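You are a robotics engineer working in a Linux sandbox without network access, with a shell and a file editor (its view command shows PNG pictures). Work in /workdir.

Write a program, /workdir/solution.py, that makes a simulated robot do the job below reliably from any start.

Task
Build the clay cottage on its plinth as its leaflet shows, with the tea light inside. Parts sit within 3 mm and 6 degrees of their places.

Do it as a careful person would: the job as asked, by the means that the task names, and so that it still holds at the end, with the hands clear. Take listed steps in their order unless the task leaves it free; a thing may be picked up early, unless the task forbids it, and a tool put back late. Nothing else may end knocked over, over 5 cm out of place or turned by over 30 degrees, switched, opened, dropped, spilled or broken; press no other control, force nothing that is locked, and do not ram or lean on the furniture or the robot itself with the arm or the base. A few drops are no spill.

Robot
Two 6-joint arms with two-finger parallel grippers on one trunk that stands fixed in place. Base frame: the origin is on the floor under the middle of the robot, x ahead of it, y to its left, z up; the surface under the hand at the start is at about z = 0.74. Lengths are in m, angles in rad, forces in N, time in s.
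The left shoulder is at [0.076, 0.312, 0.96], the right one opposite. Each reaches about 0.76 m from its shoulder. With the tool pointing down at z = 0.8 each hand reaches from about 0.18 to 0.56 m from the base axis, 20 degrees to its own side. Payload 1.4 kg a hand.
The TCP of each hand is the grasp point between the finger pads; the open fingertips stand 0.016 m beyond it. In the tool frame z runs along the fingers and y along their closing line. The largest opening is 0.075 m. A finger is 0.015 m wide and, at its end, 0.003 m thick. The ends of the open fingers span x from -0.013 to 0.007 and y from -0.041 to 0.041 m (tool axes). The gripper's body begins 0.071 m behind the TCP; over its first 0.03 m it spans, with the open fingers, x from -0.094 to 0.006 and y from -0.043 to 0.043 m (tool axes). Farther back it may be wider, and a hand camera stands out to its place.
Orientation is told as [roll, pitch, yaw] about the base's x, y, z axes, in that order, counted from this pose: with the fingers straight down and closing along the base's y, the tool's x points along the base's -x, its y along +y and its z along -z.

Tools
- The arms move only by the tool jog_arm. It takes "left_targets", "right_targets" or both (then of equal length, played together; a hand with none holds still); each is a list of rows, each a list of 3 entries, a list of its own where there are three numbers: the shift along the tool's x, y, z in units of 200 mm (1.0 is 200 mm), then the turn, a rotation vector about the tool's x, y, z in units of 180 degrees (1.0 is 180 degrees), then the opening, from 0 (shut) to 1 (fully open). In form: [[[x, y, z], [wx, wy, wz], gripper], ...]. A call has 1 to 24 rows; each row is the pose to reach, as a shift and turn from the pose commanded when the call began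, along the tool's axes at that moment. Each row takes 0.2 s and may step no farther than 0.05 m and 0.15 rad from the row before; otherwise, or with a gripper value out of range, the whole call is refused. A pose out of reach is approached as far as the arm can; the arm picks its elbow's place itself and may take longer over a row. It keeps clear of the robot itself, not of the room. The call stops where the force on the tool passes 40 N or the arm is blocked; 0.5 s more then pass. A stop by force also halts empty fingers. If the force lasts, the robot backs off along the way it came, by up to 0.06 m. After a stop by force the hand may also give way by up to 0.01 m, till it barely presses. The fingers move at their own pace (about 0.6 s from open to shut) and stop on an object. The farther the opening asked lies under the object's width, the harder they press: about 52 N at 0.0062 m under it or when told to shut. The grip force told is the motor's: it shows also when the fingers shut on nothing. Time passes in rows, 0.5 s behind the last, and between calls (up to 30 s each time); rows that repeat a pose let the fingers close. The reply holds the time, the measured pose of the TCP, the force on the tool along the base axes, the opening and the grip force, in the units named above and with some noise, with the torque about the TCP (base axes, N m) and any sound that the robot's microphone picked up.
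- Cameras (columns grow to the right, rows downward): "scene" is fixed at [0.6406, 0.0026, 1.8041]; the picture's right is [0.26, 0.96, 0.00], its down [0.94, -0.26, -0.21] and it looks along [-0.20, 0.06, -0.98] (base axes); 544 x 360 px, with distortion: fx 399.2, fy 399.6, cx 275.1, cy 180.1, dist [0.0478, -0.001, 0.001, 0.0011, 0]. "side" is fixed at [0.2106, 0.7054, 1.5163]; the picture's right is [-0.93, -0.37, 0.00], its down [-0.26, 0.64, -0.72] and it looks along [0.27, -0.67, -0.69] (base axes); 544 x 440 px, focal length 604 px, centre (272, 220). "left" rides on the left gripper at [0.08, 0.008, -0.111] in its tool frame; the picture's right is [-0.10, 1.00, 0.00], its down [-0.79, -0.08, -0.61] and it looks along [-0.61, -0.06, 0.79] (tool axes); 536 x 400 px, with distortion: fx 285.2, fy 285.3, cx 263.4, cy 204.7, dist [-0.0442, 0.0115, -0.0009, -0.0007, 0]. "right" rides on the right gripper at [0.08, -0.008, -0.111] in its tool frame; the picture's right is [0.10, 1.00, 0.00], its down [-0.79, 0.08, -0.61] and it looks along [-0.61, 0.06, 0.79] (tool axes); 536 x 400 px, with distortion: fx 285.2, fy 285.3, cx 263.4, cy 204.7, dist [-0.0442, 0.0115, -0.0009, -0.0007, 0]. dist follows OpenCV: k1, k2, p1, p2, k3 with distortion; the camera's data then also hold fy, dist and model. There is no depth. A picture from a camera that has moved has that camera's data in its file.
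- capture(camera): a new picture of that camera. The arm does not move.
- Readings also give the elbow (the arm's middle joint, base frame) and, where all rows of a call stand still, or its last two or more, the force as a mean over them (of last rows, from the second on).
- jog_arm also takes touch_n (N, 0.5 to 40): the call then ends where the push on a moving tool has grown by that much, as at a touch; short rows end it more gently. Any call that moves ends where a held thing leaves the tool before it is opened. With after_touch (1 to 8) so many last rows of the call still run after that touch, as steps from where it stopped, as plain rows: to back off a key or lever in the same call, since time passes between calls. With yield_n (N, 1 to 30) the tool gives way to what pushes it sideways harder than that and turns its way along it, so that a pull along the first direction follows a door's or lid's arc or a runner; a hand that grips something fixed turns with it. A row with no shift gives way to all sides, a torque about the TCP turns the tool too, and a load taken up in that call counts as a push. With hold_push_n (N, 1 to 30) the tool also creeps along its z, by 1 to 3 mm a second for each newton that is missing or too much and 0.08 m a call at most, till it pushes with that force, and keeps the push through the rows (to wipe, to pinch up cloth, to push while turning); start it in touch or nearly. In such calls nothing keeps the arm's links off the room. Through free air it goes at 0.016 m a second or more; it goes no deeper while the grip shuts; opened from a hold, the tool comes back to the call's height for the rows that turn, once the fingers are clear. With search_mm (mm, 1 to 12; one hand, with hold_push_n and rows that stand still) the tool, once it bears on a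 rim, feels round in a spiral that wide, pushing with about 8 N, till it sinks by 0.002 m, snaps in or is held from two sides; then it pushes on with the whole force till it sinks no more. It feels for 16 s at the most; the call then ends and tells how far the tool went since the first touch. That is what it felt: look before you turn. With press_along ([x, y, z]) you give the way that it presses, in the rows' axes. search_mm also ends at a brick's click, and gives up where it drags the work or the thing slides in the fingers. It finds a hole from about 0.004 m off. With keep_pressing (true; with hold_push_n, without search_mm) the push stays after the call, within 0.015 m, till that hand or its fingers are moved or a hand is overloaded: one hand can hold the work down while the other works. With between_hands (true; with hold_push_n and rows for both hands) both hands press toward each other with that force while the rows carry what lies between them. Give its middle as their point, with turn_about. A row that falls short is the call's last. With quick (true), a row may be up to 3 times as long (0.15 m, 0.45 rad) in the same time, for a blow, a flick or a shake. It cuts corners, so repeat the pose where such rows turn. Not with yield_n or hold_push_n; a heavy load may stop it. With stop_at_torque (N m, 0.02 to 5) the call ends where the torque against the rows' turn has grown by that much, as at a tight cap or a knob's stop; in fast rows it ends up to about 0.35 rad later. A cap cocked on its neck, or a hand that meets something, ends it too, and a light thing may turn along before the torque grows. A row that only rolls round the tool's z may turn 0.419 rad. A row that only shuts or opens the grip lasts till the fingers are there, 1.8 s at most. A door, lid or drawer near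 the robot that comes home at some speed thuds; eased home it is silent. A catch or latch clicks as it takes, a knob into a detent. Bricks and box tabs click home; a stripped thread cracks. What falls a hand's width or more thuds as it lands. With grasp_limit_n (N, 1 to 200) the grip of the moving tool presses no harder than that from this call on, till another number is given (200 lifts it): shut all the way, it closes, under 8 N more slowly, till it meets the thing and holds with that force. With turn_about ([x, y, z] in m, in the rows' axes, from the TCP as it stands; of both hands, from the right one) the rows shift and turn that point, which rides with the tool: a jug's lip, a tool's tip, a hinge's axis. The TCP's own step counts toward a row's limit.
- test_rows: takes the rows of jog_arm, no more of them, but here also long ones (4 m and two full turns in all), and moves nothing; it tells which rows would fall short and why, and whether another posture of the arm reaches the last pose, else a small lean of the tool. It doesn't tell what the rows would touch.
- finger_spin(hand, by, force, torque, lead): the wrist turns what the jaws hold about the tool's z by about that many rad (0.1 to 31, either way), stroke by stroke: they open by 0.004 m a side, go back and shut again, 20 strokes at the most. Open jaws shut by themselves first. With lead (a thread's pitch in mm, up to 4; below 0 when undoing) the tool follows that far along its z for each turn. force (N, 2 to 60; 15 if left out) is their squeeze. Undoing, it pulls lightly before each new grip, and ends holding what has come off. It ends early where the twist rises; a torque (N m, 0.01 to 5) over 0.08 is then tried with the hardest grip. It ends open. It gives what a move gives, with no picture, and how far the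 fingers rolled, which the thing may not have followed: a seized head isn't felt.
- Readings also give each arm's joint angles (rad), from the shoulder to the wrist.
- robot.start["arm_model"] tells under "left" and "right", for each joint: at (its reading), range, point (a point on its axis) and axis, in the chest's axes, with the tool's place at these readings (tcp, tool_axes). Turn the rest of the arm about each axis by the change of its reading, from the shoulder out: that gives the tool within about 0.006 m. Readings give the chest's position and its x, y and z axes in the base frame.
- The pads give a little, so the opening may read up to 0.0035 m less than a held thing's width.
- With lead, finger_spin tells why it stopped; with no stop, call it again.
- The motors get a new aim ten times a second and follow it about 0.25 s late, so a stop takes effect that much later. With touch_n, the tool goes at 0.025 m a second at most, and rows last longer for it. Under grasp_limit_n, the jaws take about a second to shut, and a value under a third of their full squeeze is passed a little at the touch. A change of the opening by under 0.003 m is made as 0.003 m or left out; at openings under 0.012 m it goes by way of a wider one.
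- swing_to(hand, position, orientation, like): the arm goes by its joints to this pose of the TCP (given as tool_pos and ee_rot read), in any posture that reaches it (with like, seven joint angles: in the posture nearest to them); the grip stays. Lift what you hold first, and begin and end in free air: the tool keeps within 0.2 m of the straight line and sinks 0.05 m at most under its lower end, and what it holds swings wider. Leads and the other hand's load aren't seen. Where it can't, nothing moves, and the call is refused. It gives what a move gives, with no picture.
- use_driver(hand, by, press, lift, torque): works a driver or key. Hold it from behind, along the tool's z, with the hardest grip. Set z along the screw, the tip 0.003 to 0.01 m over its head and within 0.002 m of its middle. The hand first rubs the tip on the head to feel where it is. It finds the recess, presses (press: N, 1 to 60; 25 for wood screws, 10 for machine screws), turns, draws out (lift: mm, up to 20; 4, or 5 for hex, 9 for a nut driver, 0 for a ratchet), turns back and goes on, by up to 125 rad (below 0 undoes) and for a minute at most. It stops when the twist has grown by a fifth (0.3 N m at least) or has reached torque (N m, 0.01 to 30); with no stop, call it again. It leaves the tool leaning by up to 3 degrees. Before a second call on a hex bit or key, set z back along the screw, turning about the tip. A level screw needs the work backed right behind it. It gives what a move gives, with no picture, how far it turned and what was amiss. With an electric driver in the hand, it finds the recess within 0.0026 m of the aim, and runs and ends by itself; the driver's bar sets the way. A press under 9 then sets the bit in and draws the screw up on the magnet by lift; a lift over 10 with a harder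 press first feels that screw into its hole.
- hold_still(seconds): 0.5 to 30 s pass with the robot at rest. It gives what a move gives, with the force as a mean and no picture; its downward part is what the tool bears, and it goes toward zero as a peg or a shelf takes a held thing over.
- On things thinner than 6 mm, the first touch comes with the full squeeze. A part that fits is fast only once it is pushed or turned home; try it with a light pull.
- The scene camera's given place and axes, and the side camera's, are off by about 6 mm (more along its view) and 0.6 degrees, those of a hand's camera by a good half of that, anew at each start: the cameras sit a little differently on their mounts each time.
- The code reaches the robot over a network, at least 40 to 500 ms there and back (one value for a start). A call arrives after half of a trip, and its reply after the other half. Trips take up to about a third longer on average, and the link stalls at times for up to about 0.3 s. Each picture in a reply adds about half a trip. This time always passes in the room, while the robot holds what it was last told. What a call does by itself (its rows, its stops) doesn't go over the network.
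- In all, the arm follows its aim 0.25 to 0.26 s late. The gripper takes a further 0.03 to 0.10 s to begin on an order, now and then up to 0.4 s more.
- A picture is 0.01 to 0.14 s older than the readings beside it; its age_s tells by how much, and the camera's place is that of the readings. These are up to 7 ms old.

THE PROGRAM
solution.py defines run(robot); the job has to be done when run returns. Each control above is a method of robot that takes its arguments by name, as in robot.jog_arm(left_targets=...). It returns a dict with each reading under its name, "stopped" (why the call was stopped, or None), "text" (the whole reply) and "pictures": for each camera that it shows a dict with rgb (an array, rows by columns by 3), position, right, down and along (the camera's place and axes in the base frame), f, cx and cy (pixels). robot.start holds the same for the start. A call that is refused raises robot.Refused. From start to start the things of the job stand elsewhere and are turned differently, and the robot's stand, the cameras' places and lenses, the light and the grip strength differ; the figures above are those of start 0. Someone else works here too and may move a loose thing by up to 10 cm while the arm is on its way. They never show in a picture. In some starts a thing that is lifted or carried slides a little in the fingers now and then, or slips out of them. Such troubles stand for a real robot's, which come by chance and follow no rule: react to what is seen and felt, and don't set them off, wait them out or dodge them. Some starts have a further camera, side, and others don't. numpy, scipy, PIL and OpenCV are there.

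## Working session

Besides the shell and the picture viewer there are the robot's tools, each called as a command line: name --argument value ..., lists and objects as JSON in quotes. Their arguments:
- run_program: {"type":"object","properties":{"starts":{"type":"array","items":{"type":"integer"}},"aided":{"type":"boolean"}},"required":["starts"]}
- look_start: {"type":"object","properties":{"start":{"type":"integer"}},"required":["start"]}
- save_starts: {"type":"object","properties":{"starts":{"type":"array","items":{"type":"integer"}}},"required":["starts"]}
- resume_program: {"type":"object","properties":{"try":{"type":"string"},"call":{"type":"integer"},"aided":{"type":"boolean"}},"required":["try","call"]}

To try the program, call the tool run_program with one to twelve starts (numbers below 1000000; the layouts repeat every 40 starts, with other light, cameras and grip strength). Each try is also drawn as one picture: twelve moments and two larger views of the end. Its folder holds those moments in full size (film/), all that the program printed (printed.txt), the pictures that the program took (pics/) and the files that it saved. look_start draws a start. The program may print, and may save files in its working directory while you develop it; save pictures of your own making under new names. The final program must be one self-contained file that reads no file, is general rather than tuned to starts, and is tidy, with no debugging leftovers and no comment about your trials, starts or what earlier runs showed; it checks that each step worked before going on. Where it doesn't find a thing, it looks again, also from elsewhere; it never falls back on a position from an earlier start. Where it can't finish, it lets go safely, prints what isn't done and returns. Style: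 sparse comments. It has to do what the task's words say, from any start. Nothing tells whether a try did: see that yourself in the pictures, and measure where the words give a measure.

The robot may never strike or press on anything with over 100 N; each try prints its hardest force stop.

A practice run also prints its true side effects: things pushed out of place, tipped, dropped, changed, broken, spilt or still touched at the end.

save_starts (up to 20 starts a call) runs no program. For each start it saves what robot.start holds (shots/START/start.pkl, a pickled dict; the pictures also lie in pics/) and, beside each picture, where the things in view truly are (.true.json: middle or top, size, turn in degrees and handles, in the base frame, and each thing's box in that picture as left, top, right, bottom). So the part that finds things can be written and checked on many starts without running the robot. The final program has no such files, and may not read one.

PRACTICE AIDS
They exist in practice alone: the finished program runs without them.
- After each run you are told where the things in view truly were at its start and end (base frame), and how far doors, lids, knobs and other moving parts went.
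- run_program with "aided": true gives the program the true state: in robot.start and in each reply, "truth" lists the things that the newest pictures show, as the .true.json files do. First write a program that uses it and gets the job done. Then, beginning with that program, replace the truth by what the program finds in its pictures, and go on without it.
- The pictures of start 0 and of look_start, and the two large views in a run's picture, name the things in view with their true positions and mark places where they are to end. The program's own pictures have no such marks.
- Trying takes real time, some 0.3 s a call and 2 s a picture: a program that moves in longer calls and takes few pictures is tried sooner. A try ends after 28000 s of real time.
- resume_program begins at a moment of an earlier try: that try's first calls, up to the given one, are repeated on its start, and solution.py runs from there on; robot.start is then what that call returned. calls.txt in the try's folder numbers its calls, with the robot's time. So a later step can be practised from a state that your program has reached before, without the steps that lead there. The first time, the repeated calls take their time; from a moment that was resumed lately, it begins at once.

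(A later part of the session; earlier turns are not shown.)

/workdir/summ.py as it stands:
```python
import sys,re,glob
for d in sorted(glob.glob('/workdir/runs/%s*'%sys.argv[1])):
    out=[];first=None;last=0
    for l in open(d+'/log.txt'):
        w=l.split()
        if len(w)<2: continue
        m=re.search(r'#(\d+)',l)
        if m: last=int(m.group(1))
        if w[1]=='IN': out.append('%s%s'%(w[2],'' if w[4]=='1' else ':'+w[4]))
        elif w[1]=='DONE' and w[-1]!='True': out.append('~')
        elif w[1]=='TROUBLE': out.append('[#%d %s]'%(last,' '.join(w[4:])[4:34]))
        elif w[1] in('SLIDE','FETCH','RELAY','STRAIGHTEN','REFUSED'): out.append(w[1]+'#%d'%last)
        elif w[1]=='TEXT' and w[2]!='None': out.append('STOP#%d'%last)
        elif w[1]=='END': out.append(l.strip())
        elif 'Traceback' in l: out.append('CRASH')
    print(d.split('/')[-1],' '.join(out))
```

run_program --starts '[0,1,3,5,6,7,8,9,10,11,28,39]'

```text
start 0: the program ran to its end; ended at 463 s after 153 calls; force stops 0; side effects: none; picture: runs/015_start0/film.png
truly, at the start (base frame, m): cottage plinth middle [0.441, 0.046, 0.747], turned -8.0 degrees; doorway gable middle [0.599, 0.304, 0.789], turned -88.0 degrees; window gable middle [0.601, 0.199, 0.789], turned -88.0 degrees; side wall middle [0.544, 0.302, 0.773], turned -88.0 degrees; side wall middle [0.547, 0.198, 0.773], turned -88.0 degrees; clay door middle [0.492, 0.196, 0.768], turned -88.0 degrees; clay fence middle [0.489, 0.3, 0.763], turned -88.0 degrees; roof half middle [0.644, -0.097, 0.752], turned -143.0 degrees; roof half middle [0.652, -0.275, 0.752], turned -162.0 degrees; roof ridge middle [0.483, -0.181, 0.756], turned -94.0 degrees; chimney middle [0.479, -0.228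, 0.763], turned -94.0 degrees; poplar tree middle [0.476, -0.273, 0.78], turned -94.0 degrees; round tree middle [0.472, -0.318, 0.766], turned -94.0 degrees; battery tea light middle [0.671, 0.309, 0.758], turned -79.0 degrees; peg board middle [0.478, -0.248, 0.747], turned -94.0 degrees; slotted board middle [0.545, 0.25, 0.747], turned -88.0 degrees
truly, at the end (base frame, m): cottage plinth middle [0.433, -0.034, 0.747], turned -11.0 degrees; doorway gable middle [0.599, 0.304, 0.789], turned -88.0 degrees; window gable middle [0.601, 0.199, 0.789], turned -88.0 degrees; side wall middle [0.544, 0.302, 0.773], turned -88.0 degrees; side wall middle [0.547, 0.198, 0.773], turned -88.0 degrees; clay door middle [0.492, 0.196, 0.768], turned -88.0 degrees; clay fence middle [0.489, 0.3, 0.763], turned -88.0 degrees; roof half middle [0.644, -0.097, 0.752], turned -143.0 degrees; roof half middle [0.652, -0.275, 0.752], turned -162.0 degrees; roof ridge middle [0.483, -0.181, 0.756], turned -94.0 degrees; chimney middle [0.479, -0.228, 0.763], turned -94.0 degrees; poplar tree middle [0.476, -0.273, 0.78], turned -94.0 degrees; round tree middle [0.472, -0.318, 0.766], turned -94.0 degrees; battery tea light middle [0.671, 0.309, 0.758], turned -79.0 degrees; clock movement middle [0.442, -0.511, 0.774], turned -98.0 degrees; clock case middle [0.549, -0.68, 0.755], turned -90.0 degrees
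Trying again: the plinth is not where it was.
Trying again: the tea light is not where it was.
Trying again: the tea light is not where it was.
Trying again: the tea light is not where it was.
Trying again: the tea light is not where it was.
Trying again: the tea light is not where it was.
Trying again: the tea light is not where it was.
Trying again: the tea light is not where it was.
Trying again: the tea light is not where it was.
Not in place: tea light, doorway gable, window gable, wall 1, wall 2, fence, door, roof 1, roof 2, ridge, chimney, poplar, round tree.

start 1: the program ran to its end; ended at 1355 s after 731 calls; force stops 1, the hardest at 41 N; side effects: ct roof0 is still touched; picture: runs/015_start1/film.png
truly, at the start (base frame, m): cottage plinth middle [0.489, 0.015, 0.747], turned -82.0 degrees; doorway gable middle [0.576, 0.322, 0.789], turned -89.0 degrees; window gable middle [0.579, 0.218, 0.789], turned -89.0 degrees; side wall middle [0.521, 0.321, 0.773], turned -89.0 degrees; side wall middle [0.524, 0.217, 0.773], turned -89.0 degrees; clay door middle [0.469, 0.215, 0.768], turned -89.0 degrees; clay fence middle [0.466, 0.319, 0.763], turned -89.0 degrees; roof half middle [0.642, 0.065, 0.752], turned 9.0 degrees; roof half middle [0.577, -0.198, 0.752], turned -140.0 degrees; roof ridge middle [0.376, -0.176, 0.756], turned -106.0 degrees; chimney middle [0.363, -0.221, 0.763], turned -106.0 degrees; poplar tree middle [0.351, -0.264, 0.78], turned -106.0 degrees; round tree middle [0.338, -0.307, 0.766], turned -106.0 degrees; battery tea light middle [0.348, -0.035, 0.758], turned 27.0 degrees; peg board middle [0.358, -0.24, 0.747], turned -106.0 degrees; slotted board middle [0.523, 0.269, 0.747], turned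 -89.0 degrees
truly, at the end (base frame, m): cottage plinth middle [0.49, 0.015, 0.747], turned -82.0 degrees; doorway gable middle [0.47, 0.012, 0.789], turned 98.0 degrees; window gable middle [0.534, 0.021, 0.789], turned -82.0 degrees; side wall middle [0.498, 0.05, 0.773], turned -172.0 degrees; side wall middle [0.507, -0.017, 0.773], turned 8.0 degrees; clay door middle [0.449, 0.025, 0.768], turned 8.0 degrees; clay fence middle [0.462, -0.056, 0.763], turned 98.0 degrees; roof half middle [0.31, -0.032, 0.788], turned -130.0 degrees; roof half middle [0.506, -0.013, 0.822], turned -82.0 degrees; roof ridge middle [0.376, -0.176, 0.756], turned -106.0 degrees; chimney middle [0.363, -0.221, 0.763], turned -106.0 degrees; poplar tree middle [0.351, -0.264, 0.78], turned -106.0 degrees; round tree middle [0.338, -0.307, 0.766], turned -106.0 degrees; battery tea light middle [0.503, 0.017, 0.767], turned 86.0 degrees; peg board middle [0.358, -0.24, 0.747], turned -106.0 degrees; clock movement middle [0.392, -0.511, 0.774], turned -98.0 degrees
Trying again: the roof does not go into its place.
Trying again: the roof does not go into its place.
Trying again: the left hand came down on something.
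Trying again: the left hand came down on something.
Trying again: no camera can be brought to see the place.
Trying again: no camera can be brought to see the place.
Trying again: no camera can be brought to see the place.
Trying again: the right arm was stopped.
Not in place: roof 1, ridge, chimney, poplar, round tree.

start 3: the program ran to its end; ended at 470 s after 248 calls; force stops 0; side effects: none; picture: runs/015_start3/film.png
truly, at the start (base frame, m): cottage plinth middle [0.574, 0.017, 0.747], turned -80.0 degrees; doorway gable middle [0.591, 0.32, 0.789], turned -88.0 degrees; window gable middle [0.594, 0.215, 0.789], turned -88.0 degrees; side wall middle [0.536, 0.318, 0.773], turned -88.0 degrees; side wall middle [0.539, 0.214, 0.773], turned -88.0 degrees; clay door middle [0.484, 0.212, 0.768], turned -88.0 degrees; clay fence middle [0.481, 0.316, 0.763], turned -88.0 degrees; roof half middle [0.587, -0.153, 0.752], turned 70.0 degrees; roof half middle [0.676, -0.295, 0.752], turned 92.0 degrees; roof ridge middle [0.47, -0.158, 0.756], turned -94.0 degrees; chimney middle [0.467, -0.205, 0.763], turned -94.0 degrees; poplar tree middle [0.463, -0.25, 0.78], turned -94.0 degrees; round tree middle [0.46, -0.295, 0.766], turned -94.0 degrees; battery tea light middle [0.447, 0.014, 0.758], turned -73.0 degrees; clock movement middle [0.442, -0.511, 0.774], turned -98.0 degrees; peg board middle [0.465, -0.225, 0.747], turned -94.0 degrees
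truly, at the end (base frame, m): cottage plinth middle [0.387, -0.012, 0.747], turned -69.0 degrees; doorway gable middle [0.591, 0.32, 0.789], turned -88.0 degrees; window gable middle [0.594, 0.215, 0.789], turned -88.0 degrees; side wall middle [0.536, 0.318, 0.773], turned -88.0 degrees; side wall middle [0.539, 0.214, 0.773], turned -88.0 degrees; clay door middle [0.484, 0.212, 0.768], turned -88.0 degrees; clay fence middle [0.481, 0.316, 0.763], turned -88.0 degrees; roof half middle [0.587, -0.153, 0.752], turned 70.0 degrees; roof half middle [0.676, -0.295, 0.752], turned 92.0 degrees; roof ridge middle [0.47, -0.158, 0.756], turned -94.0 degrees; chimney middle [0.467, -0.205, 0.763], turned -94.0 degrees; poplar tree middle [0.463, -0.25, 0.78], turned -94.0 degrees; round tree middle [0.46, -0.295, 0.766], turned -94.0 degrees; battery tea light middle [0.496, 0.065, 0.758], turned -150.0 degrees; clock movement middle [0.442, -0.511, 0.774], turned -98.0 degrees; clock case middle [0.549, -0.68, 0.755], turned -90.0 degrees
Trying again: the left arm was stopped.
Trying again: the tea light does not go into its place.
Trying again: the right arm was stopped.
Trying again: the right arm was stopped.
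Trying again: the right arm was stopped.
Trying again: the right arm was stopped.
Trying again: the right arm was stopped.
Trying again: the right arm was stopped.
Not in place: tea light, doorway gable, window gable, wall 1, wall 2, fence, door, roof 1, roof 2, ridge, chimney, poplar, round tree.

start 5: the program ran to its end; ended at 566 s after 259 calls; force stops 0; side effects: none; picture: runs/015_start5/film.png
truly, at the start (base frame, m): cottage plinth middle [0.508, -0.039, 0.747], turned 23.0 degrees; doorway gable middle [0.584, 0.268, 0.789], turned -88.0 degrees; window gable middle [0.587, 0.164, 0.789], turned -88.0 degrees; side wall middle [0.529, 0.266, 0.773], turned -88.0 degrees; side wall middle [0.532, 0.162, 0.773], turned -88.0 degrees; clay door middle [0.477, 0.16, 0.768], turned -88.0 degrees; clay fence middle [0.474, 0.264, 0.763], turned -88.0 degrees; roof half middle [0.306, -0.136, 0.752], turned 12.0 degrees; roof half middle [0.679, -0.257, 0.752], turned 31.0 degrees; roof ridge middle [0.416, -0.22, 0.756], turned -55.0 degrees; chimney middle [0.443, -0.258, 0.763], turned -55.0 degrees; poplar tree middle [0.469, -0.295, 0.78], turned -55.0 degrees; round tree middle [0.494, -0.332, 0.766], turned -55.0 degrees; battery tea light middle [0.407, 0.149, 0.758], turned -32.0 degrees; peg board middle [0.454, -0.275, 0.747], turned -55.0 degrees; slotted board middle [0.53, 0.214, 0.747], turned -88.0 degrees
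truly, at the end (base frame, m): cottage plinth middle [0.382, 0.008, 0.747], turned -25.0 degrees; doorway gable middle [0.293, 0.144, 0.783], turned 43.0 degrees; window gable middle [0.555, 0.168, 0.789], turned -86.0 degrees; side wall middle [0.492, 0.27, 0.773], turned -86.0 degrees; side wall middle [0.5, 0.165, 0.773], turned -86.0 degrees; clay door middle [0.445, 0.161, 0.768], turned -85.0 degrees; clay fence middle [0.437, 0.265, 0.763], turned -87.0 degrees; roof half middle [0.306, -0.136, 0.752], turned 12.0 degrees; roof half middle [0.679, -0.257, 0.752], turned 31.0 degrees; roof ridge middle [0.416, -0.22, 0.756], turned -55.0 degrees; chimney middle [0.443, -0.258, 0.763], turned -55.0 degrees; poplar tree middle [0.469, -0.295, 0.78], turned -55.0 degrees; round tree middle [0.494, -0.332, 0.766], turned -55.0 degrees; battery tea light middle [0.388, 0.018, 0.767], turned -38.0 degrees; clock movement middle [0.392, -0.561, 0.774], turned -98.0 degrees; sunflower dial middle [0.539, -0.515, 0.749], turned -80.0 degrees
Trying again: the plinth is not where it was.
Trying again: the doorway gable does not go into its place.
Trying again: the right arm was stopped.
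Trying again: the right arm was stopped.
Trying again: the right arm was stopped.
Trying again: the right arm was stopped.
Trying again: the right arm was stopped.
Trying again: the right arm was stopped.
Trying again: the right arm was stopped.
Not in place: doorway gable, window gable, wall 1, wall 2, fence, door, roof 1, roof 2, ridge, chimney, poplar, round tree.

start 6: the program ran to its end; ended at 3147 s after 1887 calls; force stops 0; side effects: ct roof0 is still touched; picture: runs/015_start6/film.png
truly, at the start (base frame, m): cottage plinth middle [0.435, 0.06, 0.747], turned -85.0 degrees; doorway gable middle [0.486, 0.35, 0.789], turned -98.0 degrees; window gable middle [0.471, 0.247, 0.789], turned -98.0 degrees; side wall middle [0.432, 0.358, 0.773], turned -98.0 degrees; side wall middle [0.417, 0.255, 0.773], turned -98.0 degrees; clay door middle [0.362, 0.263, 0.768], turned -98.0 degrees; clay fence middle [0.377, 0.365, 0.763], turned -98.0 degrees; roof half middle [0.587, -0.118, 0.752], turned 7.0 degrees; roof half middle [0.473, -0.241, 0.752], turned -148.0 degrees; roof ridge middle [0.319, -0.121, 0.756], turned -82.0 degrees; chimney middle [0.325, -0.168, 0.763], turned -82.0 degrees; poplar tree middle [0.331, -0.213, 0.78], turned -82.0 degrees; round tree middle [0.338, -0.257, 0.766], turned -82.0 degrees; battery tea light middle [0.581, 0.144, 0.758], turned -19.0 degrees; slotted board middle [0.424, 0.306, 0.747], turned -98.0 degrees; peg board middle [0.328, -0.188, 0.747], turned -82.0 degrees
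truly, at the end (base frame, m): cottage plinth middle [0.438, 0.06, 0.747], turned -87.0 degrees; doorway gable middle [0.418, 0.058, 0.789], turned 93.0 degrees; window gable middle [0.483, 0.062, 0.789], turned 93.0 degrees; side wall middle [0.452, 0.026, 0.773], turned -177.0 degrees; side wall middle [0.449, 0.094, 0.773], turned -176.0 degrees; clay door middle [0.398, 0.073, 0.768], turned -176.0 degrees; clay fence middle [0.404, -0.009, 0.763], turned 93.0 degrees; roof half middle [0.279, 0.163, 0.786], turned 117.0 degrees; roof half middle [0.453, 0.031, 0.822], turned -87.0 degrees; roof ridge middle [0.319, -0.121, 0.756], turned -82.0 degrees; chimney middle [0.325, -0.168, 0.763], turned -82.0 degrees; poplar tree middle [0.331, -0.213, 0.78], turned -82.0 degrees; round tree middle [0.338, -0.257, 0.766], turned -82.0 degrees; battery tea light middle [0.451, 0.059, 0.767], turned -48.0 degrees; slotted board middle [0.424, 0.306, 0.747], turned -98.0 degrees; peg board middle [0.328, -0.188, 0.747], turned -82.0 degrees
Trying again: the window gable does not go into its place.
Trying again: the wall does not go into its place.
Trying again: the right arm was stopped.
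Trying again: the right arm was stopped.
Trying again: the wall does not go into its place.
Trying again: the wall does not go into its place.
Trying again: the wall does not go into its place.
Trying again: the right arm was stopped.
Trying again: the right arm was stopped.
Trying again: the door does not go into its place.
Trying again: the fence does not go into its place.
Trying again: the right arm was stopped.
Trying again: no camera can be brought to see the place.
Trying again: the right arm was stopped.
Trying again: the roof does not go into its place.
Trying again: the roof does not go into its place.
Trying again: the roof does not go into its place.
Trying again: the roof does not go into its place.
Trying again: the roof does not go into its place.
Trying again: the roof does not go into its place.
Trying again: the roof does not go into its place.
Trying again: the roof does not go into its place.
Trying again: the roof does not go into its place.
Not in place: fence, roof 1, ridge, chimney, poplar, round tree.

start 7: the program ran to its end; ended at 537 s after 240 calls; force stops 0; side effects: ct front is still touched; picture: runs/015_start7/film.png
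truly, at the start (base frame, m): cottage plinth middle [0.364, -0.052, 0.747], turned 166.0 degrees; doorway gable middle [0.584, 0.247, 0.789], turned -97.0 degrees; window gable middle [0.57, 0.143, 0.789], turned -97.0 degrees; side wall middle [0.529, 0.254, 0.773], turned -97.0 degrees; side wall middle [0.516, 0.151, 0.773], turned -97.0 degrees; clay door middle [0.461, 0.158, 0.768], turned -97.0 degrees; clay fence middle [0.475, 0.261, 0.763], turned -97.0 degrees; roof half middle [0.589, -0.071, 0.752], turned -55.0 degrees; roof half middle [0.337, -0.25, 0.752], turned 5.0 degrees; roof ridge middle [0.437, -0.229, 0.756], turned -81.0 degrees; chimney middle [0.444, -0.275, 0.763], turned -81.0 degrees; poplar tree middle [0.451, -0.32, 0.78], turned -81.0 degrees; round tree middle [0.458, -0.364, 0.766], turned -81.0 degrees; battery tea light middle [0.325, 0.187, 0.758], turned -88.0 degrees; peg board middle [0.447, -0.295, 0.747], turned -81.0 degrees; slotted board middle [0.522, 0.202, 0.747], turned -97.0 degrees
truly, at the end (base frame, m): cottage plinth middle [0.364, -0.052, 0.747], turned 166.0 degrees; doorway gable middle [0.37, -0.027, 0.831], turned 166.0 degrees; window gable middle [0.353, -0.095, 0.789], turned 166.0 degrees; side wall middle [0.501, 0.262, 0.773], turned -100.0 degrees; side wall middle [0.484, 0.161, 0.773], turned -99.0 degrees; clay door middle [0.43, 0.169, 0.768], turned -99.0 degrees; clay fence middle [0.447, 0.271, 0.763], turned -100.0 degrees; roof half middle [0.589, -0.071, 0.752], turned -55.0 degrees; roof half middle [0.337, -0.25, 0.752], turned 5.0 degrees; roof ridge middle [0.437, -0.229, 0.756], turned -81.0 degrees; chimney middle [0.444, -0.275, 0.763], turned -81.0 degrees; poplar tree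 middle [0.451, -0.32, 0.78], turned -81.0 degrees; round tree middle [0.458, -0.364, 0.766], turned -81.0 degrees; battery tea light middle [0.361, -0.064, 0.767], turned -164.0 degrees; peg board middle [0.447, -0.295, 0.747], turned -81.0 degrees; slotted board middle [0.492, 0.211, 0.747], turned -100.0 degrees
Trying again: the doorway gable does not go into its place.
Trying again: the right arm was stopped.
Trying again: the right arm was stopped.
Trying again: the right arm was stopped.
Trying again: the right arm was stopped.
Trying again: the right arm was stopped.
Trying again: the right arm was stopped.
Trying again: the right arm was stopped.
Not in place: doorway gable, wall 1, wall 2, fence, door, roof 1, roof 2, ridge, chimney, poplar, round tree.

start 8: the program ran to its end; ended at 543 s after 238 calls; force stops 0; side effects: none; picture: runs/015_start8/film.png
truly, at the start (base frame, m): cottage plinth middle [0.488, 0.07, 0.747], turned -96.0 degrees; doorway gable middle [0.595, 0.36, 0.789], turned -92.0 degrees; window gable middle [0.591, 0.256, 0.789], turned -92.0 degrees; side wall middle [0.54, 0.362, 0.773], turned -92.0 degrees; side wall middle [0.536, 0.258, 0.773], turned -92.0 degrees; clay door middle [0.481, 0.26, 0.768], turned -92.0 degrees; clay fence middle [0.485, 0.363, 0.763], turned -92.0 degrees; roof half middle [0.333, 0.069, 0.752], turned 115.0 degrees; roof half middle [0.646, -0.167, 0.752], turned 158.0 degrees; roof ridge middle [0.399, -0.121, 0.756], turned -99.0 degrees; chimney middle [0.392, -0.167, 0.763], turned -99.0 degrees; poplar tree middle [0.385, -0.212, 0.78], turned -99.0 degrees; round tree middle [0.379, -0.256, 0.766], turned -99.0 degrees; battery tea light middle [0.297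, 0.2, 0.758], turned -123.0 degrees; peg board middle [0.389, -0.187, 0.747], turned -99.0 degrees; slotted board middle [0.538, 0.31, 0.747], turned -92.0 degrees
truly, at the end (base frame, m): cottage plinth middle [0.488, 0.07, 0.747], turned -96.0 degrees; doorway gable middle [0.381, 0.194, 0.783], turned 97.0 degrees; window gable middle [0.562, 0.239, 0.789], turned -91.0 degrees; side wall middle [0.505, 0.343, 0.774], turned -91.0 degrees; side wall middle [0.507, 0.24, 0.773], turned -90.0 degrees; clay door middle [0.452, 0.241, 0.768], turned -90.0 degrees; clay fence middle [0.453, 0.345, 0.763], turned -91.0 degrees; roof half middle [0.333, 0.069, 0.752], turned 115.0 degrees; roof half middle [0.646, -0.167, 0.752], turned 158.0 degrees; roof ridge middle [0.399, -0.121, 0.756], turned -99.0 degrees; chimney middle [0.392, -0.167, 0.763], turned -99.0 degrees; poplar tree middle [0.385, -0.212, 0.78], turned -99.0 degrees; round tree middle [0.379, -0.256, 0.766], turned -99.0 degrees; battery tea light middle [0.501, 0.068, 0.767], turned -81.0 degrees; clock movement middle [0.392, -0.461, 0.774], turned -98.0 degrees; clock case middle [0.499, -0.63, 0.755], turned -90.0 degrees
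Trying again: the tea light is not where it was.
Trying again: the doorway gable does not go into its place.
Trying again: the right arm was stopped.
Trying again: the right arm was stopped.
Trying again: the right arm was stopped.
Trying again: the right arm was stopped.
Trying again: the right arm was stopped.
Trying again: the right arm was stopped.
Trying again: the right arm was stopped.
Trying again: the right arm was stopped.
Not in place: doorway gable, window gable, wall 1, wall 2, fence, door, roof 1, roof 2, ridge, chimney, poplar, round tree.

start 9: the program ran to its end; ended at 401 s after 162 calls; force stops 0; side effects: ct light is still touched; picture: runs/015_start9/film.png
truly, at the start (base frame, m): cottage plinth middle [0.537, 0.067, 0.747], turned -169.0 degrees; doorway gable middle [0.652, 0.326, 0.789], turned -102.0 degrees; window gable middle [0.631, 0.223, 0.789], turned -102.0 degrees; side wall middle [0.598, 0.336, 0.773], turned -102.0 degrees; side wall middle [0.577, 0.234, 0.773], turned -102.0 degrees; clay door middle [0.523, 0.245, 0.768], turned -102.0 degrees; clay fence middle [0.544, 0.347, 0.763], turned -102.0 degrees; roof half middle [0.672, -0.097, 0.752], turned 72.0 degrees; roof half middle [0.679, -0.21, 0.752], turned -81.0 degrees; roof ridge middle [0.441, -0.094, 0.756], turned -60.0 degrees; chimney middle [0.465, -0.134, 0.763], turned -60.0 degrees; poplar tree middle [0.487, -0.173, 0.78], turned -60.0 degrees; round tree middle [0.51, -0.212, 0.766], turned -60.0 degrees; battery tea light middle [0.445, 0.262, 0.758], turned -3.0 degrees; clock movement middle [0.442, -0.461, 0.774], turned -98.0 degrees; sunflower dial middle [0.589, -0.415, 0.749], turned -80.0 degrees
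truly, at the end (base frame, m): cottage plinth middle [0.401, 0.067, 0.747], turned 170.0 degrees; doorway gable middle [0.652, 0.326, 0.789], turned -102.0 degrees; window gable middle [0.631, 0.223, 0.789], turned -102.0 degrees; side wall middle [0.598, 0.336, 0.773], turned -102.0 degrees; side wall middle [0.577, 0.234, 0.773], turned -102.0 degrees; clay door middle [0.523, 0.245, 0.768], turned -102.0 degrees; clay fence middle [0.544, 0.347, 0.763], turned -102.0 degrees; roof half middle [0.672, -0.097, 0.752], turned 72.0 degrees; roof half middle [0.679, -0.21, 0.752], turned -81.0 degrees; roof ridge middle [0.441, -0.094, 0.756], turned -60.0 degrees; chimney middle [0.465, -0.134, 0.763], turned -60.0 degrees; poplar tree middle [0.487, -0.173, 0.78], turned -60.0 degrees; round tree middle [0.51, -0.212, 0.766], turned -60.0 degrees; battery tea light middle [0.399, 0.056, 0.81], turned 149.0 degrees; peg board middle [0.475, -0.152, 0.747], turned -60.0 degrees; slotted board middle [0.587, 0.285, 0.747], turned -102.0 degrees
Trying again: the tea light does not go into its place.
Trying again: no camera can be brought to see the place.
Trying again: the right arm was stopped.
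Trying again: the right arm was stopped.
Trying again: the right arm was stopped.
Trying again: the right arm was stopped.
Trying again: the right arm was stopped.
Trying again: the right arm was stopped.
Not in place: tea light, doorway gable, window gable, wall 1, wall 2, fence, door, roof 1, roof 2, ridge, chimney, poplar, round tree.

start 10: the program ran to its end; ended at 1699 s after 926 calls; force stops 0; side effects: none; picture: runs/015_start10/film.png
truly, at the start (base frame, m): cottage plinth middle [0.554, 0.07, 0.747], turned -179.0 degrees; doorway gable middle [0.601, 0.353, 0.789], turned -73.0 degrees; window gable middle [0.632, 0.253, 0.789], turned -73.0 degrees; side wall middle [0.549, 0.336, 0.773], turned -73.0 degrees; side wall middle [0.58, 0.237, 0.773], turned -73.0 degrees; clay door middle [0.527, 0.221, 0.768], turned -73.0 degrees; clay fence middle [0.496, 0.32, 0.763], turned -73.0 degrees; roof half middle [0.65, -0.068, 0.752], turned 62.0 degrees; roof half middle [0.68, -0.244, 0.752], turned 84.0 degrees; roof ridge middle [0.468, -0.085, 0.756], turned -80.0 degrees; chimney middle [0.477, -0.131, 0.763], turned -80.0 degrees; poplar tree middle [0.485, -0.176, 0.78], turned -80.0 degrees; round tree middle [0.493, -0.22, 0.766], turned -80.0 degrees; battery tea light middle [0.363, 0.077, 0.758], turned -52.0 degrees; clock movement middle [0.442, -0.461, 0.774], turned -98.0 degrees; sunflower dial middle [0.589, -0.415, 0.749], turned -80.0 degrees
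truly, at the end (base frame, m): cottage plinth middle [0.385, 0.049, 0.747], turned 148.0 degrees; doorway gable middle [0.396, 0.067, 0.789], turned -32.0 degrees; window gable middle [0.361, 0.012, 0.789], turned -32.0 degrees; side wall middle [0.349, 0.057, 0.773], turned 58.0 degrees; side wall middle [0.406, 0.021, 0.773], turned -122.0 degrees; clay door middle [0.419, 0.074, 0.768], turned 58.0 degrees; clay fence middle [0.349, 0.117, 0.763], turned -32.0 degrees; roof half middle [0.403, 0.023, 0.822], turned -32.0 degrees; roof half middle [0.354, 0.056, 0.822], turned 148.0 degrees; roof ridge middle [0.377, 0.04, 0.836], turned -32.0 degrees; chimney middle [0.377, 0.04, 0.855], turned 168.0 degrees; poplar tree middle [0.434, -0.022, 0.782], turned 148.0 degrees; round tree middle [0.303, 0.07, 0.768], turned -52.0 degrees; battery tea light middle [0.378, 0.04, 0.767], turned -155.0 degrees; clock movement middle [0.442, -0.461, 0.774], turned -98.0 degrees; clock case middle [0.549, -0.63, 0.755], turned -90.0 degrees
Trying again: the tea light is not where it was.
Trying again: the roof is not where it was.
Trying again: the right hand came down on something.
Trying again: the ridge is not where it was.
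Trying again: the left arm was stopped.
The cottage is built.

start 11: the program ran to its end; ended at 1506 s after 929 calls; force stops 0; side effects: none; picture: runs/015_start11/film.png
truly, at the start (base frame, m): cottage plinth middle [0.441, 0.059, 0.747], turned -89.0 degrees; doorway gable middle [0.451, 0.363, 0.789], turned -82.0 degrees; window gable middle [0.465, 0.259, 0.789], turned -82.0 degrees; side wall middle [0.396, 0.355, 0.773], turned -82.0 degrees; side wall middle [0.41, 0.252, 0.773], turned -82.0 degrees; clay door middle [0.356, 0.244, 0.768], turned -82.0 degrees; clay fence middle [0.342, 0.347, 0.763], turned -82.0 degrees; roof half middle [0.272, -0.134, 0.752], turned -85.0 degrees; roof half middle [0.617, -0.174, 0.752], turned -126.0 degrees; roof ridge middle [0.411, -0.13, 0.756], turned -85.0 degrees; chimney middle [0.415, -0.177, 0.763], turned -85.0 degrees; poplar tree middle [0.419, -0.222, 0.78], turned -85.0 degrees; round tree middle [0.423, -0.267, 0.766], turned -85.0 degrees; battery tea light middle [0.277, 0.201, 0.758], turned 151.0 degrees; clock movement middle [0.342, -0.461, 0.774], turned -98.0 degrees; slotted board middle [0.403, 0.303, 0.747], turned -82.0 degrees
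truly, at the end (base frame, m): cottage plinth middle [0.356, 0.027, 0.747], turned -62.0 degrees; doorway gable middle [0.338, 0.016, 0.789], turned 118.0 degrees; window gable middle [0.396, 0.048, 0.789], turned -61.0 degrees; side wall middle [0.383, 0.002, 0.773], turned -152.0 degrees; side wall middle [0.351, 0.062, 0.773], turned 28.0 degrees; clay door middle [0.314, 0.022, 0.768], turned -151.0 degrees; clay fence middle [0.354, -0.05, 0.763], turned -62.0 degrees; roof half middle [0.383, 0.007, 0.822], turned -61.0 degrees; roof half middle [0.355, 0.059, 0.822], turned -61.0 degrees; roof ridge middle [0.367, 0.032, 0.836], turned -61.0 degrees; chimney middle [0.367, 0.032, 0.855], turned -140.0 degrees; poplar tree middle [0.419, -0.222, 0.78], turned -85.0 degrees; round tree middle [0.423, -0.267, 0.766], turned -85.0 degrees; battery tea light middle [0.367, 0.032, 0.767], turned 130.0 degrees; clock movement middle [0.342, -0.461, 0.774], turned -98.0 degrees; clock case middle [0.449, -0.63, 0.755], turned -90.0 degrees
Trying again: the window gable does not go into its place.
Trying again: the wall does not go into its place.
Trying again: the right arm was stopped.
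Trying again: the right hand came down on something.
Trying again: the roof slipped out of the fingers.
Trying again: the roof is askew under other parts.
Trying again: the roof is askew under other parts.
Trying again: the roof is askew under other parts.
Trying again: the roof is askew under other parts.
Trying again: the roof is askew under other parts.
Trying again: the roof is askew under other parts.
Trying again: the roof is askew under other parts.
Not in place: roof 1, poplar, round tree.

start 28: the program ran to its end; ended at 1157 s after 642 calls; force stops 0; side effects: none; picture: runs/015_start28/film.png
truly, at the start (base frame, m): cottage plinth middle [0.545, -0.058, 0.747], turned 1.0 degrees; doorway gable middle [0.641, 0.185, 0.789], turned -104.0 degrees; window gable middle [0.616, 0.083, 0.789], turned -104.0 degrees; side wall middle [0.588, 0.198, 0.773], turned -104.0 degrees; side wall middle [0.562, 0.097, 0.773], turned -104.0 degrees; clay door middle [0.509, 0.11, 0.768], turned -104.0 degrees; clay fence middle [0.534, 0.211, 0.763], turned -104.0 degrees; roof half middle [0.761, -0.376, 0.752], turned 126.0 degrees; roof half middle [0.544, -0.354, 0.752], turned 0.0 degrees; roof ridge middle [0.39, -0.209, 0.756], turned -73.0 degrees; chimney middle [0.403, -0.254, 0.763], turned -73.0 degrees; poplar tree middle [0.416, -0.297, 0.78], turned -73.0 degrees; round tree middle [0.429, -0.34, 0.766], turned -73.0 degrees; battery tea light middle [0.39, -0.027, 0.758], turned -22.0 degrees; clock movement middle [0.442, -0.611, 0.774], turned -98.0 degrees; peg board middle [0.409, -0.273, 0.747], turned -73.0 degrees
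truly, at the end (base frame, m): cottage plinth middle [0.404, -0.035, 0.747], turned -18.0 degrees; doorway gable middle [0.399, -0.055, 0.789], turned 162.0 degrees; window gable middle [0.421, 0.011, 0.789], turned -18.0 degrees; side wall middle [0.377, -0.014, 0.773], turned 72.0 degrees; side wall middle [0.441, -0.034, 0.773], turned -108.0 degrees; clay door middle [0.433, 0.134, 0.768], turned -108.0 degrees; clay fence middle [0.473, 0.232, 0.763], turned -111.0 degrees; roof half middle [0.761, -0.376, 0.752], turned 126.0 degrees; roof half middle [0.544, -0.354, 0.752], turned 0.0 degrees; roof ridge middle [0.39, -0.209, 0.756], turned -73.0 degrees; chimney middle [0.403, -0.254, 0.763], turned -73.0 degrees; poplar tree middle [0.416, -0.297, 0.78], turned -73.0 degrees; round tree middle [0.429, -0.34, 0.766], turned -73.0 degrees; battery tea light middle [0.409, -0.024, 0.767], turned -39.0 degrees; clock movement middle [0.442, -0.611, 0.774], turned -98.0 degrees; peg board middle [0.409, -0.273, 0.747], turned -73.0 degrees
Trying again: the window gable is not where it was.
Trying again: the window gable does not go into its place.
Trying again: the right arm was stopped.
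Trying again: the window gable does not go into its place.
Trying again: the right arm was stopped.
Trying again: the wall does not go into its place.
Not in place: window gable, fence, door, roof 1, roof 2, ridge, chimney, poplar, round tree.

start 39: the program ran to its end; ended at 1415 s after 906 calls; force stops 0; side effects: none; picture: runs/015_start39/film.png
truly, at the start (base frame, m): cottage plinth middle [0.47, 0.031, 0.747], turned 160.0 degrees; doorway gable middle [0.618, 0.326, 0.789], turned -85.0 degrees; window gable middle [0.627, 0.222, 0.789], turned -85.0 degrees; side wall middle [0.563, 0.321, 0.773], turned -85.0 degrees; side wall middle [0.572, 0.217, 0.773], turned -85.0 degrees; clay door middle [0.518, 0.212, 0.768], turned -85.0 degrees; clay fence middle [0.508, 0.316, 0.763], turned -85.0 degrees; roof half middle [0.652, -0.019, 0.752], turned -17.0 degrees; roof half middle [0.752, -0.237, 0.752], turned 20.0 degrees; roof ridge middle [0.466, -0.121, 0.756], turned -94.0 degrees; chimney middle [0.462, -0.167, 0.763], turned -94.0 degrees; poplar tree middle [0.459, -0.212, 0.78], turned -94.0 degrees; round tree middle [0.455, -0.257, 0.766], turned -94.0 degrees; battery tea light middle [0.426, 0.303, 0.758], turned 20.0 degrees; clock movement middle [0.442, -0.511, 0.774], turned -98.0 degrees; slotted board middle [0.568, 0.269, 0.747], turned -85.0 degrees
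truly, at the end (base frame, m): cottage plinth middle [0.41, 0.014, 0.747], turned 156.0 degrees; doorway gable middle [0.418, 0.033, 0.789], turned -24.0 degrees; window gable middle [0.391, -0.027, 0.789], turned -24.0 degrees; side wall middle [0.373, 0.016, 0.773], turned -115.0 degrees; side wall middle [0.435, -0.011, 0.773], turned -115.0 degrees; clay door middle [0.441, 0.043, 0.768], turned -114.0 degrees; clay fence middle [0.365, 0.076, 0.763], turned -24.0 degrees; roof half middle [0.431, -0.01, 0.822], turned -24.0 degrees; roof half middle [0.378, 0.015, 0.822], turned 156.0 degrees; roof ridge middle [0.405, 0.004, 0.836], turned -24.0 degrees; chimney middle [0.405, 0.004, 0.855], turned -144.0 degrees; poplar tree middle [0.469, -0.05, 0.782], turned 136.0 degrees; round tree middle [0.325, 0.023, 0.768], turned 136.0 degrees; battery tea light middle [0.405, 0.003, 0.767], turned -26.0 degrees; clock movement middle [0.442, -0.511, 0.774], turned -98.0 degrees; clock case middle [0.549, -0.68, 0.755], turned -90.0 degrees
Trying again: the roof does not go into its place.
The cottage is built.
```

```bash
cd /workdir; python3 summ.py 015 | sed 's/ right arm was stopped/R stop/g; s/does not go into/NOGO/g' | cut -c1-520; grep -h TEXT runs/015*/log.txt | cut -c1-150 | sed 's/[0-9.]\+/N/g' | sort | uniq -c | sort -rn | head -6
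```

```text
015_start0 SLIDE#15 [#18 plinth is not where it was] [#25 tea light is not where it was] [#30 tea light is not where it was] [#35 tea light is not where it was] [#40 tea light is not where it was] [#45 tea light is not where it was] [#50 tea light is not where it was] [#55 tea light is not where it was] [#60 tea light is not where it was] 463 END real 902 cpu 163 ['tea light', 'doorway gable', 'window gable', 'wall 1', 'wall 2', 'fence', 'door', 'roof 1', 'roof 2', 'ridge', 'chimney', 'poplar', 'round tree']
015_start1 tea gD gW w1 w1:3 ~ w2 w2 fen door:4 r2 FETCH#174 RELAY#178 [#219 roof NOGO its plac] RELAY#220 [#256 roof NOGO its plac] RELAY#257 [#263 left hand came down on somethi] RELAY#264 STOP#264 [#269 left hand came down on somethi] [#269 amera can be brought to see th] [#269 amera can be brought to see th] [#269 amera can be brought to see th] [#269R stop] RELAY#269 [#269 left arm was stopped] RELAY#269 [#304 roof NOGO its plac] RELAY#304 [#339 roof NOGO its plac] 1355 END real 2449 cpu 328 ['roof 1', 'ridge'
015_start10 RELAY#15 tea ~ SLIDE#34 [#44 tea light is not where it was] tea SLIDE#64 gD:4 SLIDE#98 gW:2 w1 w1:4 w2 w2 fen:3 door:5 [#240 roof is not where it was] r1 FETCH#260 [#261 right hand came down on someth] FETCH#263 FETCH#267 r2:4 rid [#335 ridge is not where it was] [#335 left arm was stopped] chi pop:2 rnd 1699 END real 3121 cpu 539 []
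015_start11 SLIDE#15 tea:2 gD:2 [#102 window gable NOGO ] gW:4 w1 w1:2 STRAIGHTEN#155 STRAIGHTEN#161 STRAIGHTEN#167 w2 [#214 wall NOGO its plac] [#214R stop] w2 w2:2 STRAIGHTEN#237 fen:5 door:2 r1:5 RELAY#329 [#339 right hand came down on someth] RELAY#340 r2 ~ STOP#358 [#358 roof slipped out of the finger] r2 rid STRAIGHTEN#394 [#394 roof is askew under other part] chi STRAIGHTEN#413 [#413 roof is askew under other part] STRAIGHTEN#416 [#416 roof is askew under other part] STRAIGHTEN#419 [#419 roof is askew under 
015_start28 RELAY#15 tea ~ SLIDE#33 tea [#59 window gable is not where it w] SLIDE#61 [#105 window gable NOGO ] [#105R stop] [#142 window gable NOGO ] [#142R stop] gW:7 gD:2 w2 w2 w1 [#264 wall NOGO its plac] w1 w1:3 STRAIGHTEN#289 STRAIGHTEN#295 1157 END real 2335 cpu 329 ['window gable', 'fence', 'door', 'roof 1', 'roof 2', 'ridge', 'chimney', 'poplar', 'round tree']
015_start3 RELAY#15 tea ~ SLIDE#33 [#39 left arm was stopped] SLIDE#41 [#86 tea light NOGO its] [#86R stop] [#86R stop] [#86R stop] [#86R stop] [#86R stop] [#86R stop] RELAY#86 tea ~ 470 END real 911 cpu 135 ['tea light', 'doorway gable', 'window gable', 'wall 1', 'wall 2', 'fence', 'door', 'roof 1', 'roof 2', 'ridge', 'chimney', 'poplar', 'round tree']
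015_start39 SLIDE#15 tea SLIDE#36 gD:3 gW:4 w1 w1:6 SLIDE#133 w2 w2:6 door:3 fen:6 RELAY#238 [#279 roof NOGO its plac] RELAY#280 r1 ~ r1:2 r2:2 rid chi:2 rnd pop 1415 END real 2732 cpu 412 []
015_start5 SLIDE#15 [#18 plinth is not where it was] SLIDE#22 tea:2 SLIDE#47 [#91 doorway gable NOGO] [#91R stop] [#91R stop] [#91R stop] [#91R stop] [#91R stop] [#91R stop] [#91R stop] RELAY#91 [#91R stop] RELAY#91 gD ~ 566 END real 1158 cpu 205 ['doorway gable', 'window gable', 'wall 1', 'wall 2', 'fence', 'door', 'roof 1', 'roof 2', 'ridge', 'chimney', 'poplar', 'round tree']
015_start6 tea:2 [#76 window gable NOGO ] gW:4 gD:4 w2 [#171 wall NOGO its plac] [#171R stop] [#171R stop] w2 [#209 wall NOGO its plac] w2 [#247 wall NOGO its plac] w2 [#285 wall NOGO its plac] [#285R stop] [#285R stop] w2 w2:6 STRAIGHTEN#322 STRAIGHTEN#328 STRAIGHTEN#334 STRAIGHTEN#340 w1 w1 STRAIGHTEN#370 [#415 door NOGO its plac] door:4 [#478 fence NOGO its pla] [#478R stop] [#478 amera can be brought to see th] [#478R stop] fen:5 r2:3 RELAY#531 [#573 roof NOGO its plac] RELAY#574 [#609 roof NOGO its plac] RELAY
015_start7 tea:2 gW SLIDE#51 [#97 doorway gable NOGO] [#98R stop] [#98R stop] [#98R stop] [#98R stop] [#98R stop] [#98R stop] [#98R stop] RELAY#98 [#98R stop] RELAY#98 [#98R stop] RELAY#98 [#98R stop] 537 END real 1126 cpu 190 ['doorway gable', 'wall 1', 'wall 2', 'fence', 'door', 'roof 1', 'roof 2', 'ridge', 'chimney', 'poplar', 'round tree']
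015_start8 [#18 tea light is not where it was] tea SLIDE#41 [#86 doorway gable NOGO] [#86R stop] [#86R stop] [#86R stop] [#86R stop] [#86R stop] [#86R stop] [#86R stop] [#86R stop] RELAY#86 gD ~ 543 END real 1010 cpu 140 ['doorway gable', 'window gable', 'wall 1', 'wall 2', 'fence', 'door', 'roof 1', 'roof 2', 'ridge', 'chimney', 'poplar', 'round tree']
015_start9 SLIDE#15 [#63 tea light NOGO its] [#63 amera can be brought to see th] [#63R stop] [#63R stop] [#63R stop] [#63R stop] [#63R stop] [#63R stop] RELAY#63 [#63R stop] RELAY#63 [#63R stop] RELAY#63 [#63R stop] 401 END real 922 cpu 158 ['tea light', 'doorway gable', 'window gable', 'wall 1', 'wall 2', 'fence', 'door', 'roof 1', 'roof 2', 'ridge', 'chimney', 'poplar', 'round tree']
     33  N TEXT None ['right hand out of reach, approached as far as the arm can: row N (row N: the arm would meet the other arm; short by N m and N
     26  N TEXT None ['right hand out of reach, approached as far as the arm can: row N (row N: the arm would meet the other arm; short by N m and N r
      6  N TEXT None ['right hand out of reach, approached as far as the arm can: row N (row N: the arm would meet the other arm; short by N m and N 
      3 N TEXT None ['right hand out of reach, approached as far as the arm can: row N (row N: the arm would meet the other arm; short by N m and N
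      2 N TEXT None ["right hand out of reach, approached as far as the arm can: row N (row N: the arm would meet the robot's body; short by N m and N
      1 N TEXT stopped in row N (right hand): the force on the tool passed its limit at N N (the readings are from after the stop) (hand on the other arm
```

```bash
cd /workdir; awk '/PLACE/{c++} c==1' runs/015_start9/log.txt | head -52 | cut -c1-190
```

```text
 217 PLACE tea light in hand [-0.1 -0.9 3.1 -0.1 -0.3 0.0] pitch 7
 237   #29 R  
 237   #30 L  lag[-0.9  2.9 -3.8] PL:844/0.94/1.00 tea:108/0.93/0.99
 237   #31 R  
 237   #32 L  lag[-0.9  2.9 -3.8] PL:836/0.94/1.00 tea:108/0.94/0.98
 249   #33 R   PL:981/0.94/1.00 tea:91/0.72/0.98 w1:224/0.39/0.97
 255   #34 R at[0.5 -0.8 20.3 -0.1 -0.3 0.3]  PL:792/0.93/1.00 tea:87/0.57/0.94
 255   #35 L at[0.4 -1.0 19.6 -0.1 -0.3 0.1]  PL:627/0.92/0.99 tea:108/0.92/0.98
 255 INSERT tea light 5
 257   #36 R at[-1.9 -0.6 5.7 0.3 3.4 0.1]  PL:650/0.94/1.00 tea:76/0.81/0.96
 257   #37 L at[-1.9 -0.2 5.3 0.3 3.4 -0.0]  PL:658/0.94/1.00 tea:108/0.88/0.98
 262   #38 R at[-2.0 -1.1 4.7 -1.3 1.3 -0.0]  PL:664/0.92/1.00 tea:74/0.64/0.92
 262   #39 L at[-1.7 0.2 4.4 -0.6 1.1 -0.3]  PL:622/0.95/0.99 tea:109/0.89/0.98
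 265   #40 R at[2.8 0.5 10.4 -0.0 -3.9 -0.1]  PL:716/0.93/1.00 tea:84/0.79/0.97
 265   #41 L at[2.6 -0.1 9.4 0.1 -3.9 -0.0]  PL:609/0.95/1.00 tea:109/0.92/0.98
 269   #42 R at[0.2 -0.6 3.0 1.0 -0.5 0.2]  PL:669/0.89/1.00 tea:67/0.63/0.95
 269   #43 L at[0.4 -0.1 2.6 0.6 -0.5 0.2]  PL:622/0.93/1.00 tea:90/0.88/0.98
 273   #44 R at[-1.5 -1.3 7.6 -0.2 3.9 0.1]  PL:669/0.92/1.00 tea:73/0.85/0.97
 273   #45 L at[-1.7 -1.0 7.3 -0.2 3.9 0.0]  PL:655/0.94/1.00 tea:108/0.90/0.98
 278   #46 R at[-4.9 0.5 5.8 -0.5 1.5 0.2]  PL:664/0.92/1.00 tea:68/0.81/0.98
 278   #47 L at[-4.9 0.6 6.0 -0.4 1.4 0.1]  PL:614/0.96/1.00 tea:108/0.90/0.98
 280   #48 R at[2.3 1.5 11.6 -0.3 -3.7 -0.5]  PL:713/0.92/1.00 tea:75/0.83/0.98
 280   #49 L at[1.8 0.9 11.1 -0.5 -3.7 -0.5]  PL:615/0.96/1.00 tea:108/0.94/0.98
 284   #50 R at[0.1 0.9 3.9 0.8 -0.7 -1.0]  PL:641/0.88/1.00 tea:69/0.72/0.97
 284   #51 L at[0.1 0.3 3.0 0.6 -0.9 -0.9]  PL:628/0.93/1.00 tea:109/0.87/0.98
 288   #52 R at[-3.7 -1.8 9.1 -0.0 3.9 -0.5]  PL:668/0.94/1.00 tea:71/0.78/0.97
 288   #53 L at[-4.0 -2.8 8.5 -0.3 4.0 -0.5]  PL:656/0.95/0.99 tea:109/0.88/0.98
 293   #54 R at[-5.6 -1.2 5.5 0.2 1.4 -0.3]  PL:664/0.92/1.00 tea:68/0.84/0.99
 293   #55 L at[-5.4 -0.5 5.6 -0.3 1.3 -0.5]  PL:611/0.96/0.99 tea:109/0.83/0.98
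 296   #56 R at[-0.3 2.1 12.3 0.2 -3.4 0.2]  PL:716/0.93/1.00 tea:67/0.77/0.97
 296   #57 L at[-0.5 2.0 11.9 -0.2 -3.4 0.2]  PL:623/0.97/1.00 tea:109/0.93/0.99
 300   #58 R at[1.6 1.2 5.5 -0.3 -0.9 0.9]  PL:655/0.91/1.00 tea:65/0.61/0.95
 300   #59 L at[1.4 1.9 5.4 0.7 -1.0 1.0]  PL:617/0.94/1.00 tea:108/0.93/0.98
 304   #60 R at[-2.1 -2.0 7.9 -0.1 3.5 0.9]  PL:660/0.94/1.00 tea:69/0.84/0.97
 304   #61 L at[-1.8 -1.4 7.3 -0.4 3.5 0.8]  PL:675/0.96/1.00 tea:108/0.92/0.97
 309   #62 R at[-4.1 -1.4 5.4 -0.0 1.3 0.9]  PL:649/0.92/1.00 tea:63/0.78/0.98
 309   #63 L at[-4.0 -0.8 5.4 -0.8 1.2 0.8]  PL:606/0.97/0.99 tea:109/0.87/0.98
 312 TROUBLE in insert the tea light does not go into its place
 312 LOCATE plinth True
 312 TROUBLE in locate no camera can be brought to see the place
 312 LOCATE plinth True
 350 TEXT None ['right hand out of reach, approached as far as the arm can: row 8 (row 8: the arm would meet the other arm; short by 0.013 m and 0.035 rad)', "right joints allow a turn about
 350 TROUBLE in locate the right arm was stopped
 350 LOCATE plinth True
 360 TEXT None ['right hand out of reach, approached as far as the arm can: row 1 (row 1: the arm would meet the other arm; short by 0.008 m and 0.087 rad)', "right joints allow a turn about
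 360 TROUBLE in locate the right arm was stopped
 360 LOCATE plinth True
 361 TEXT None ['right hand out of reach, approached as far as the arm can: row 1 (row 1: the arm would meet the other arm; short by 0.018 m and 0.07 rad)', "right joints allow a turn about 
 361 TROUBLE in locate the right arm was stopped
 361 LOCATE plinth True
 366 TEXT None ['right hand out of reach, approached as far as the arm can: row 1 (row 1: the arm would meet the other arm; short by 0.009 m and 0.035 rad)', "right joints allow a turn about
 366 TROUBLE in locate the right arm was stopped
```

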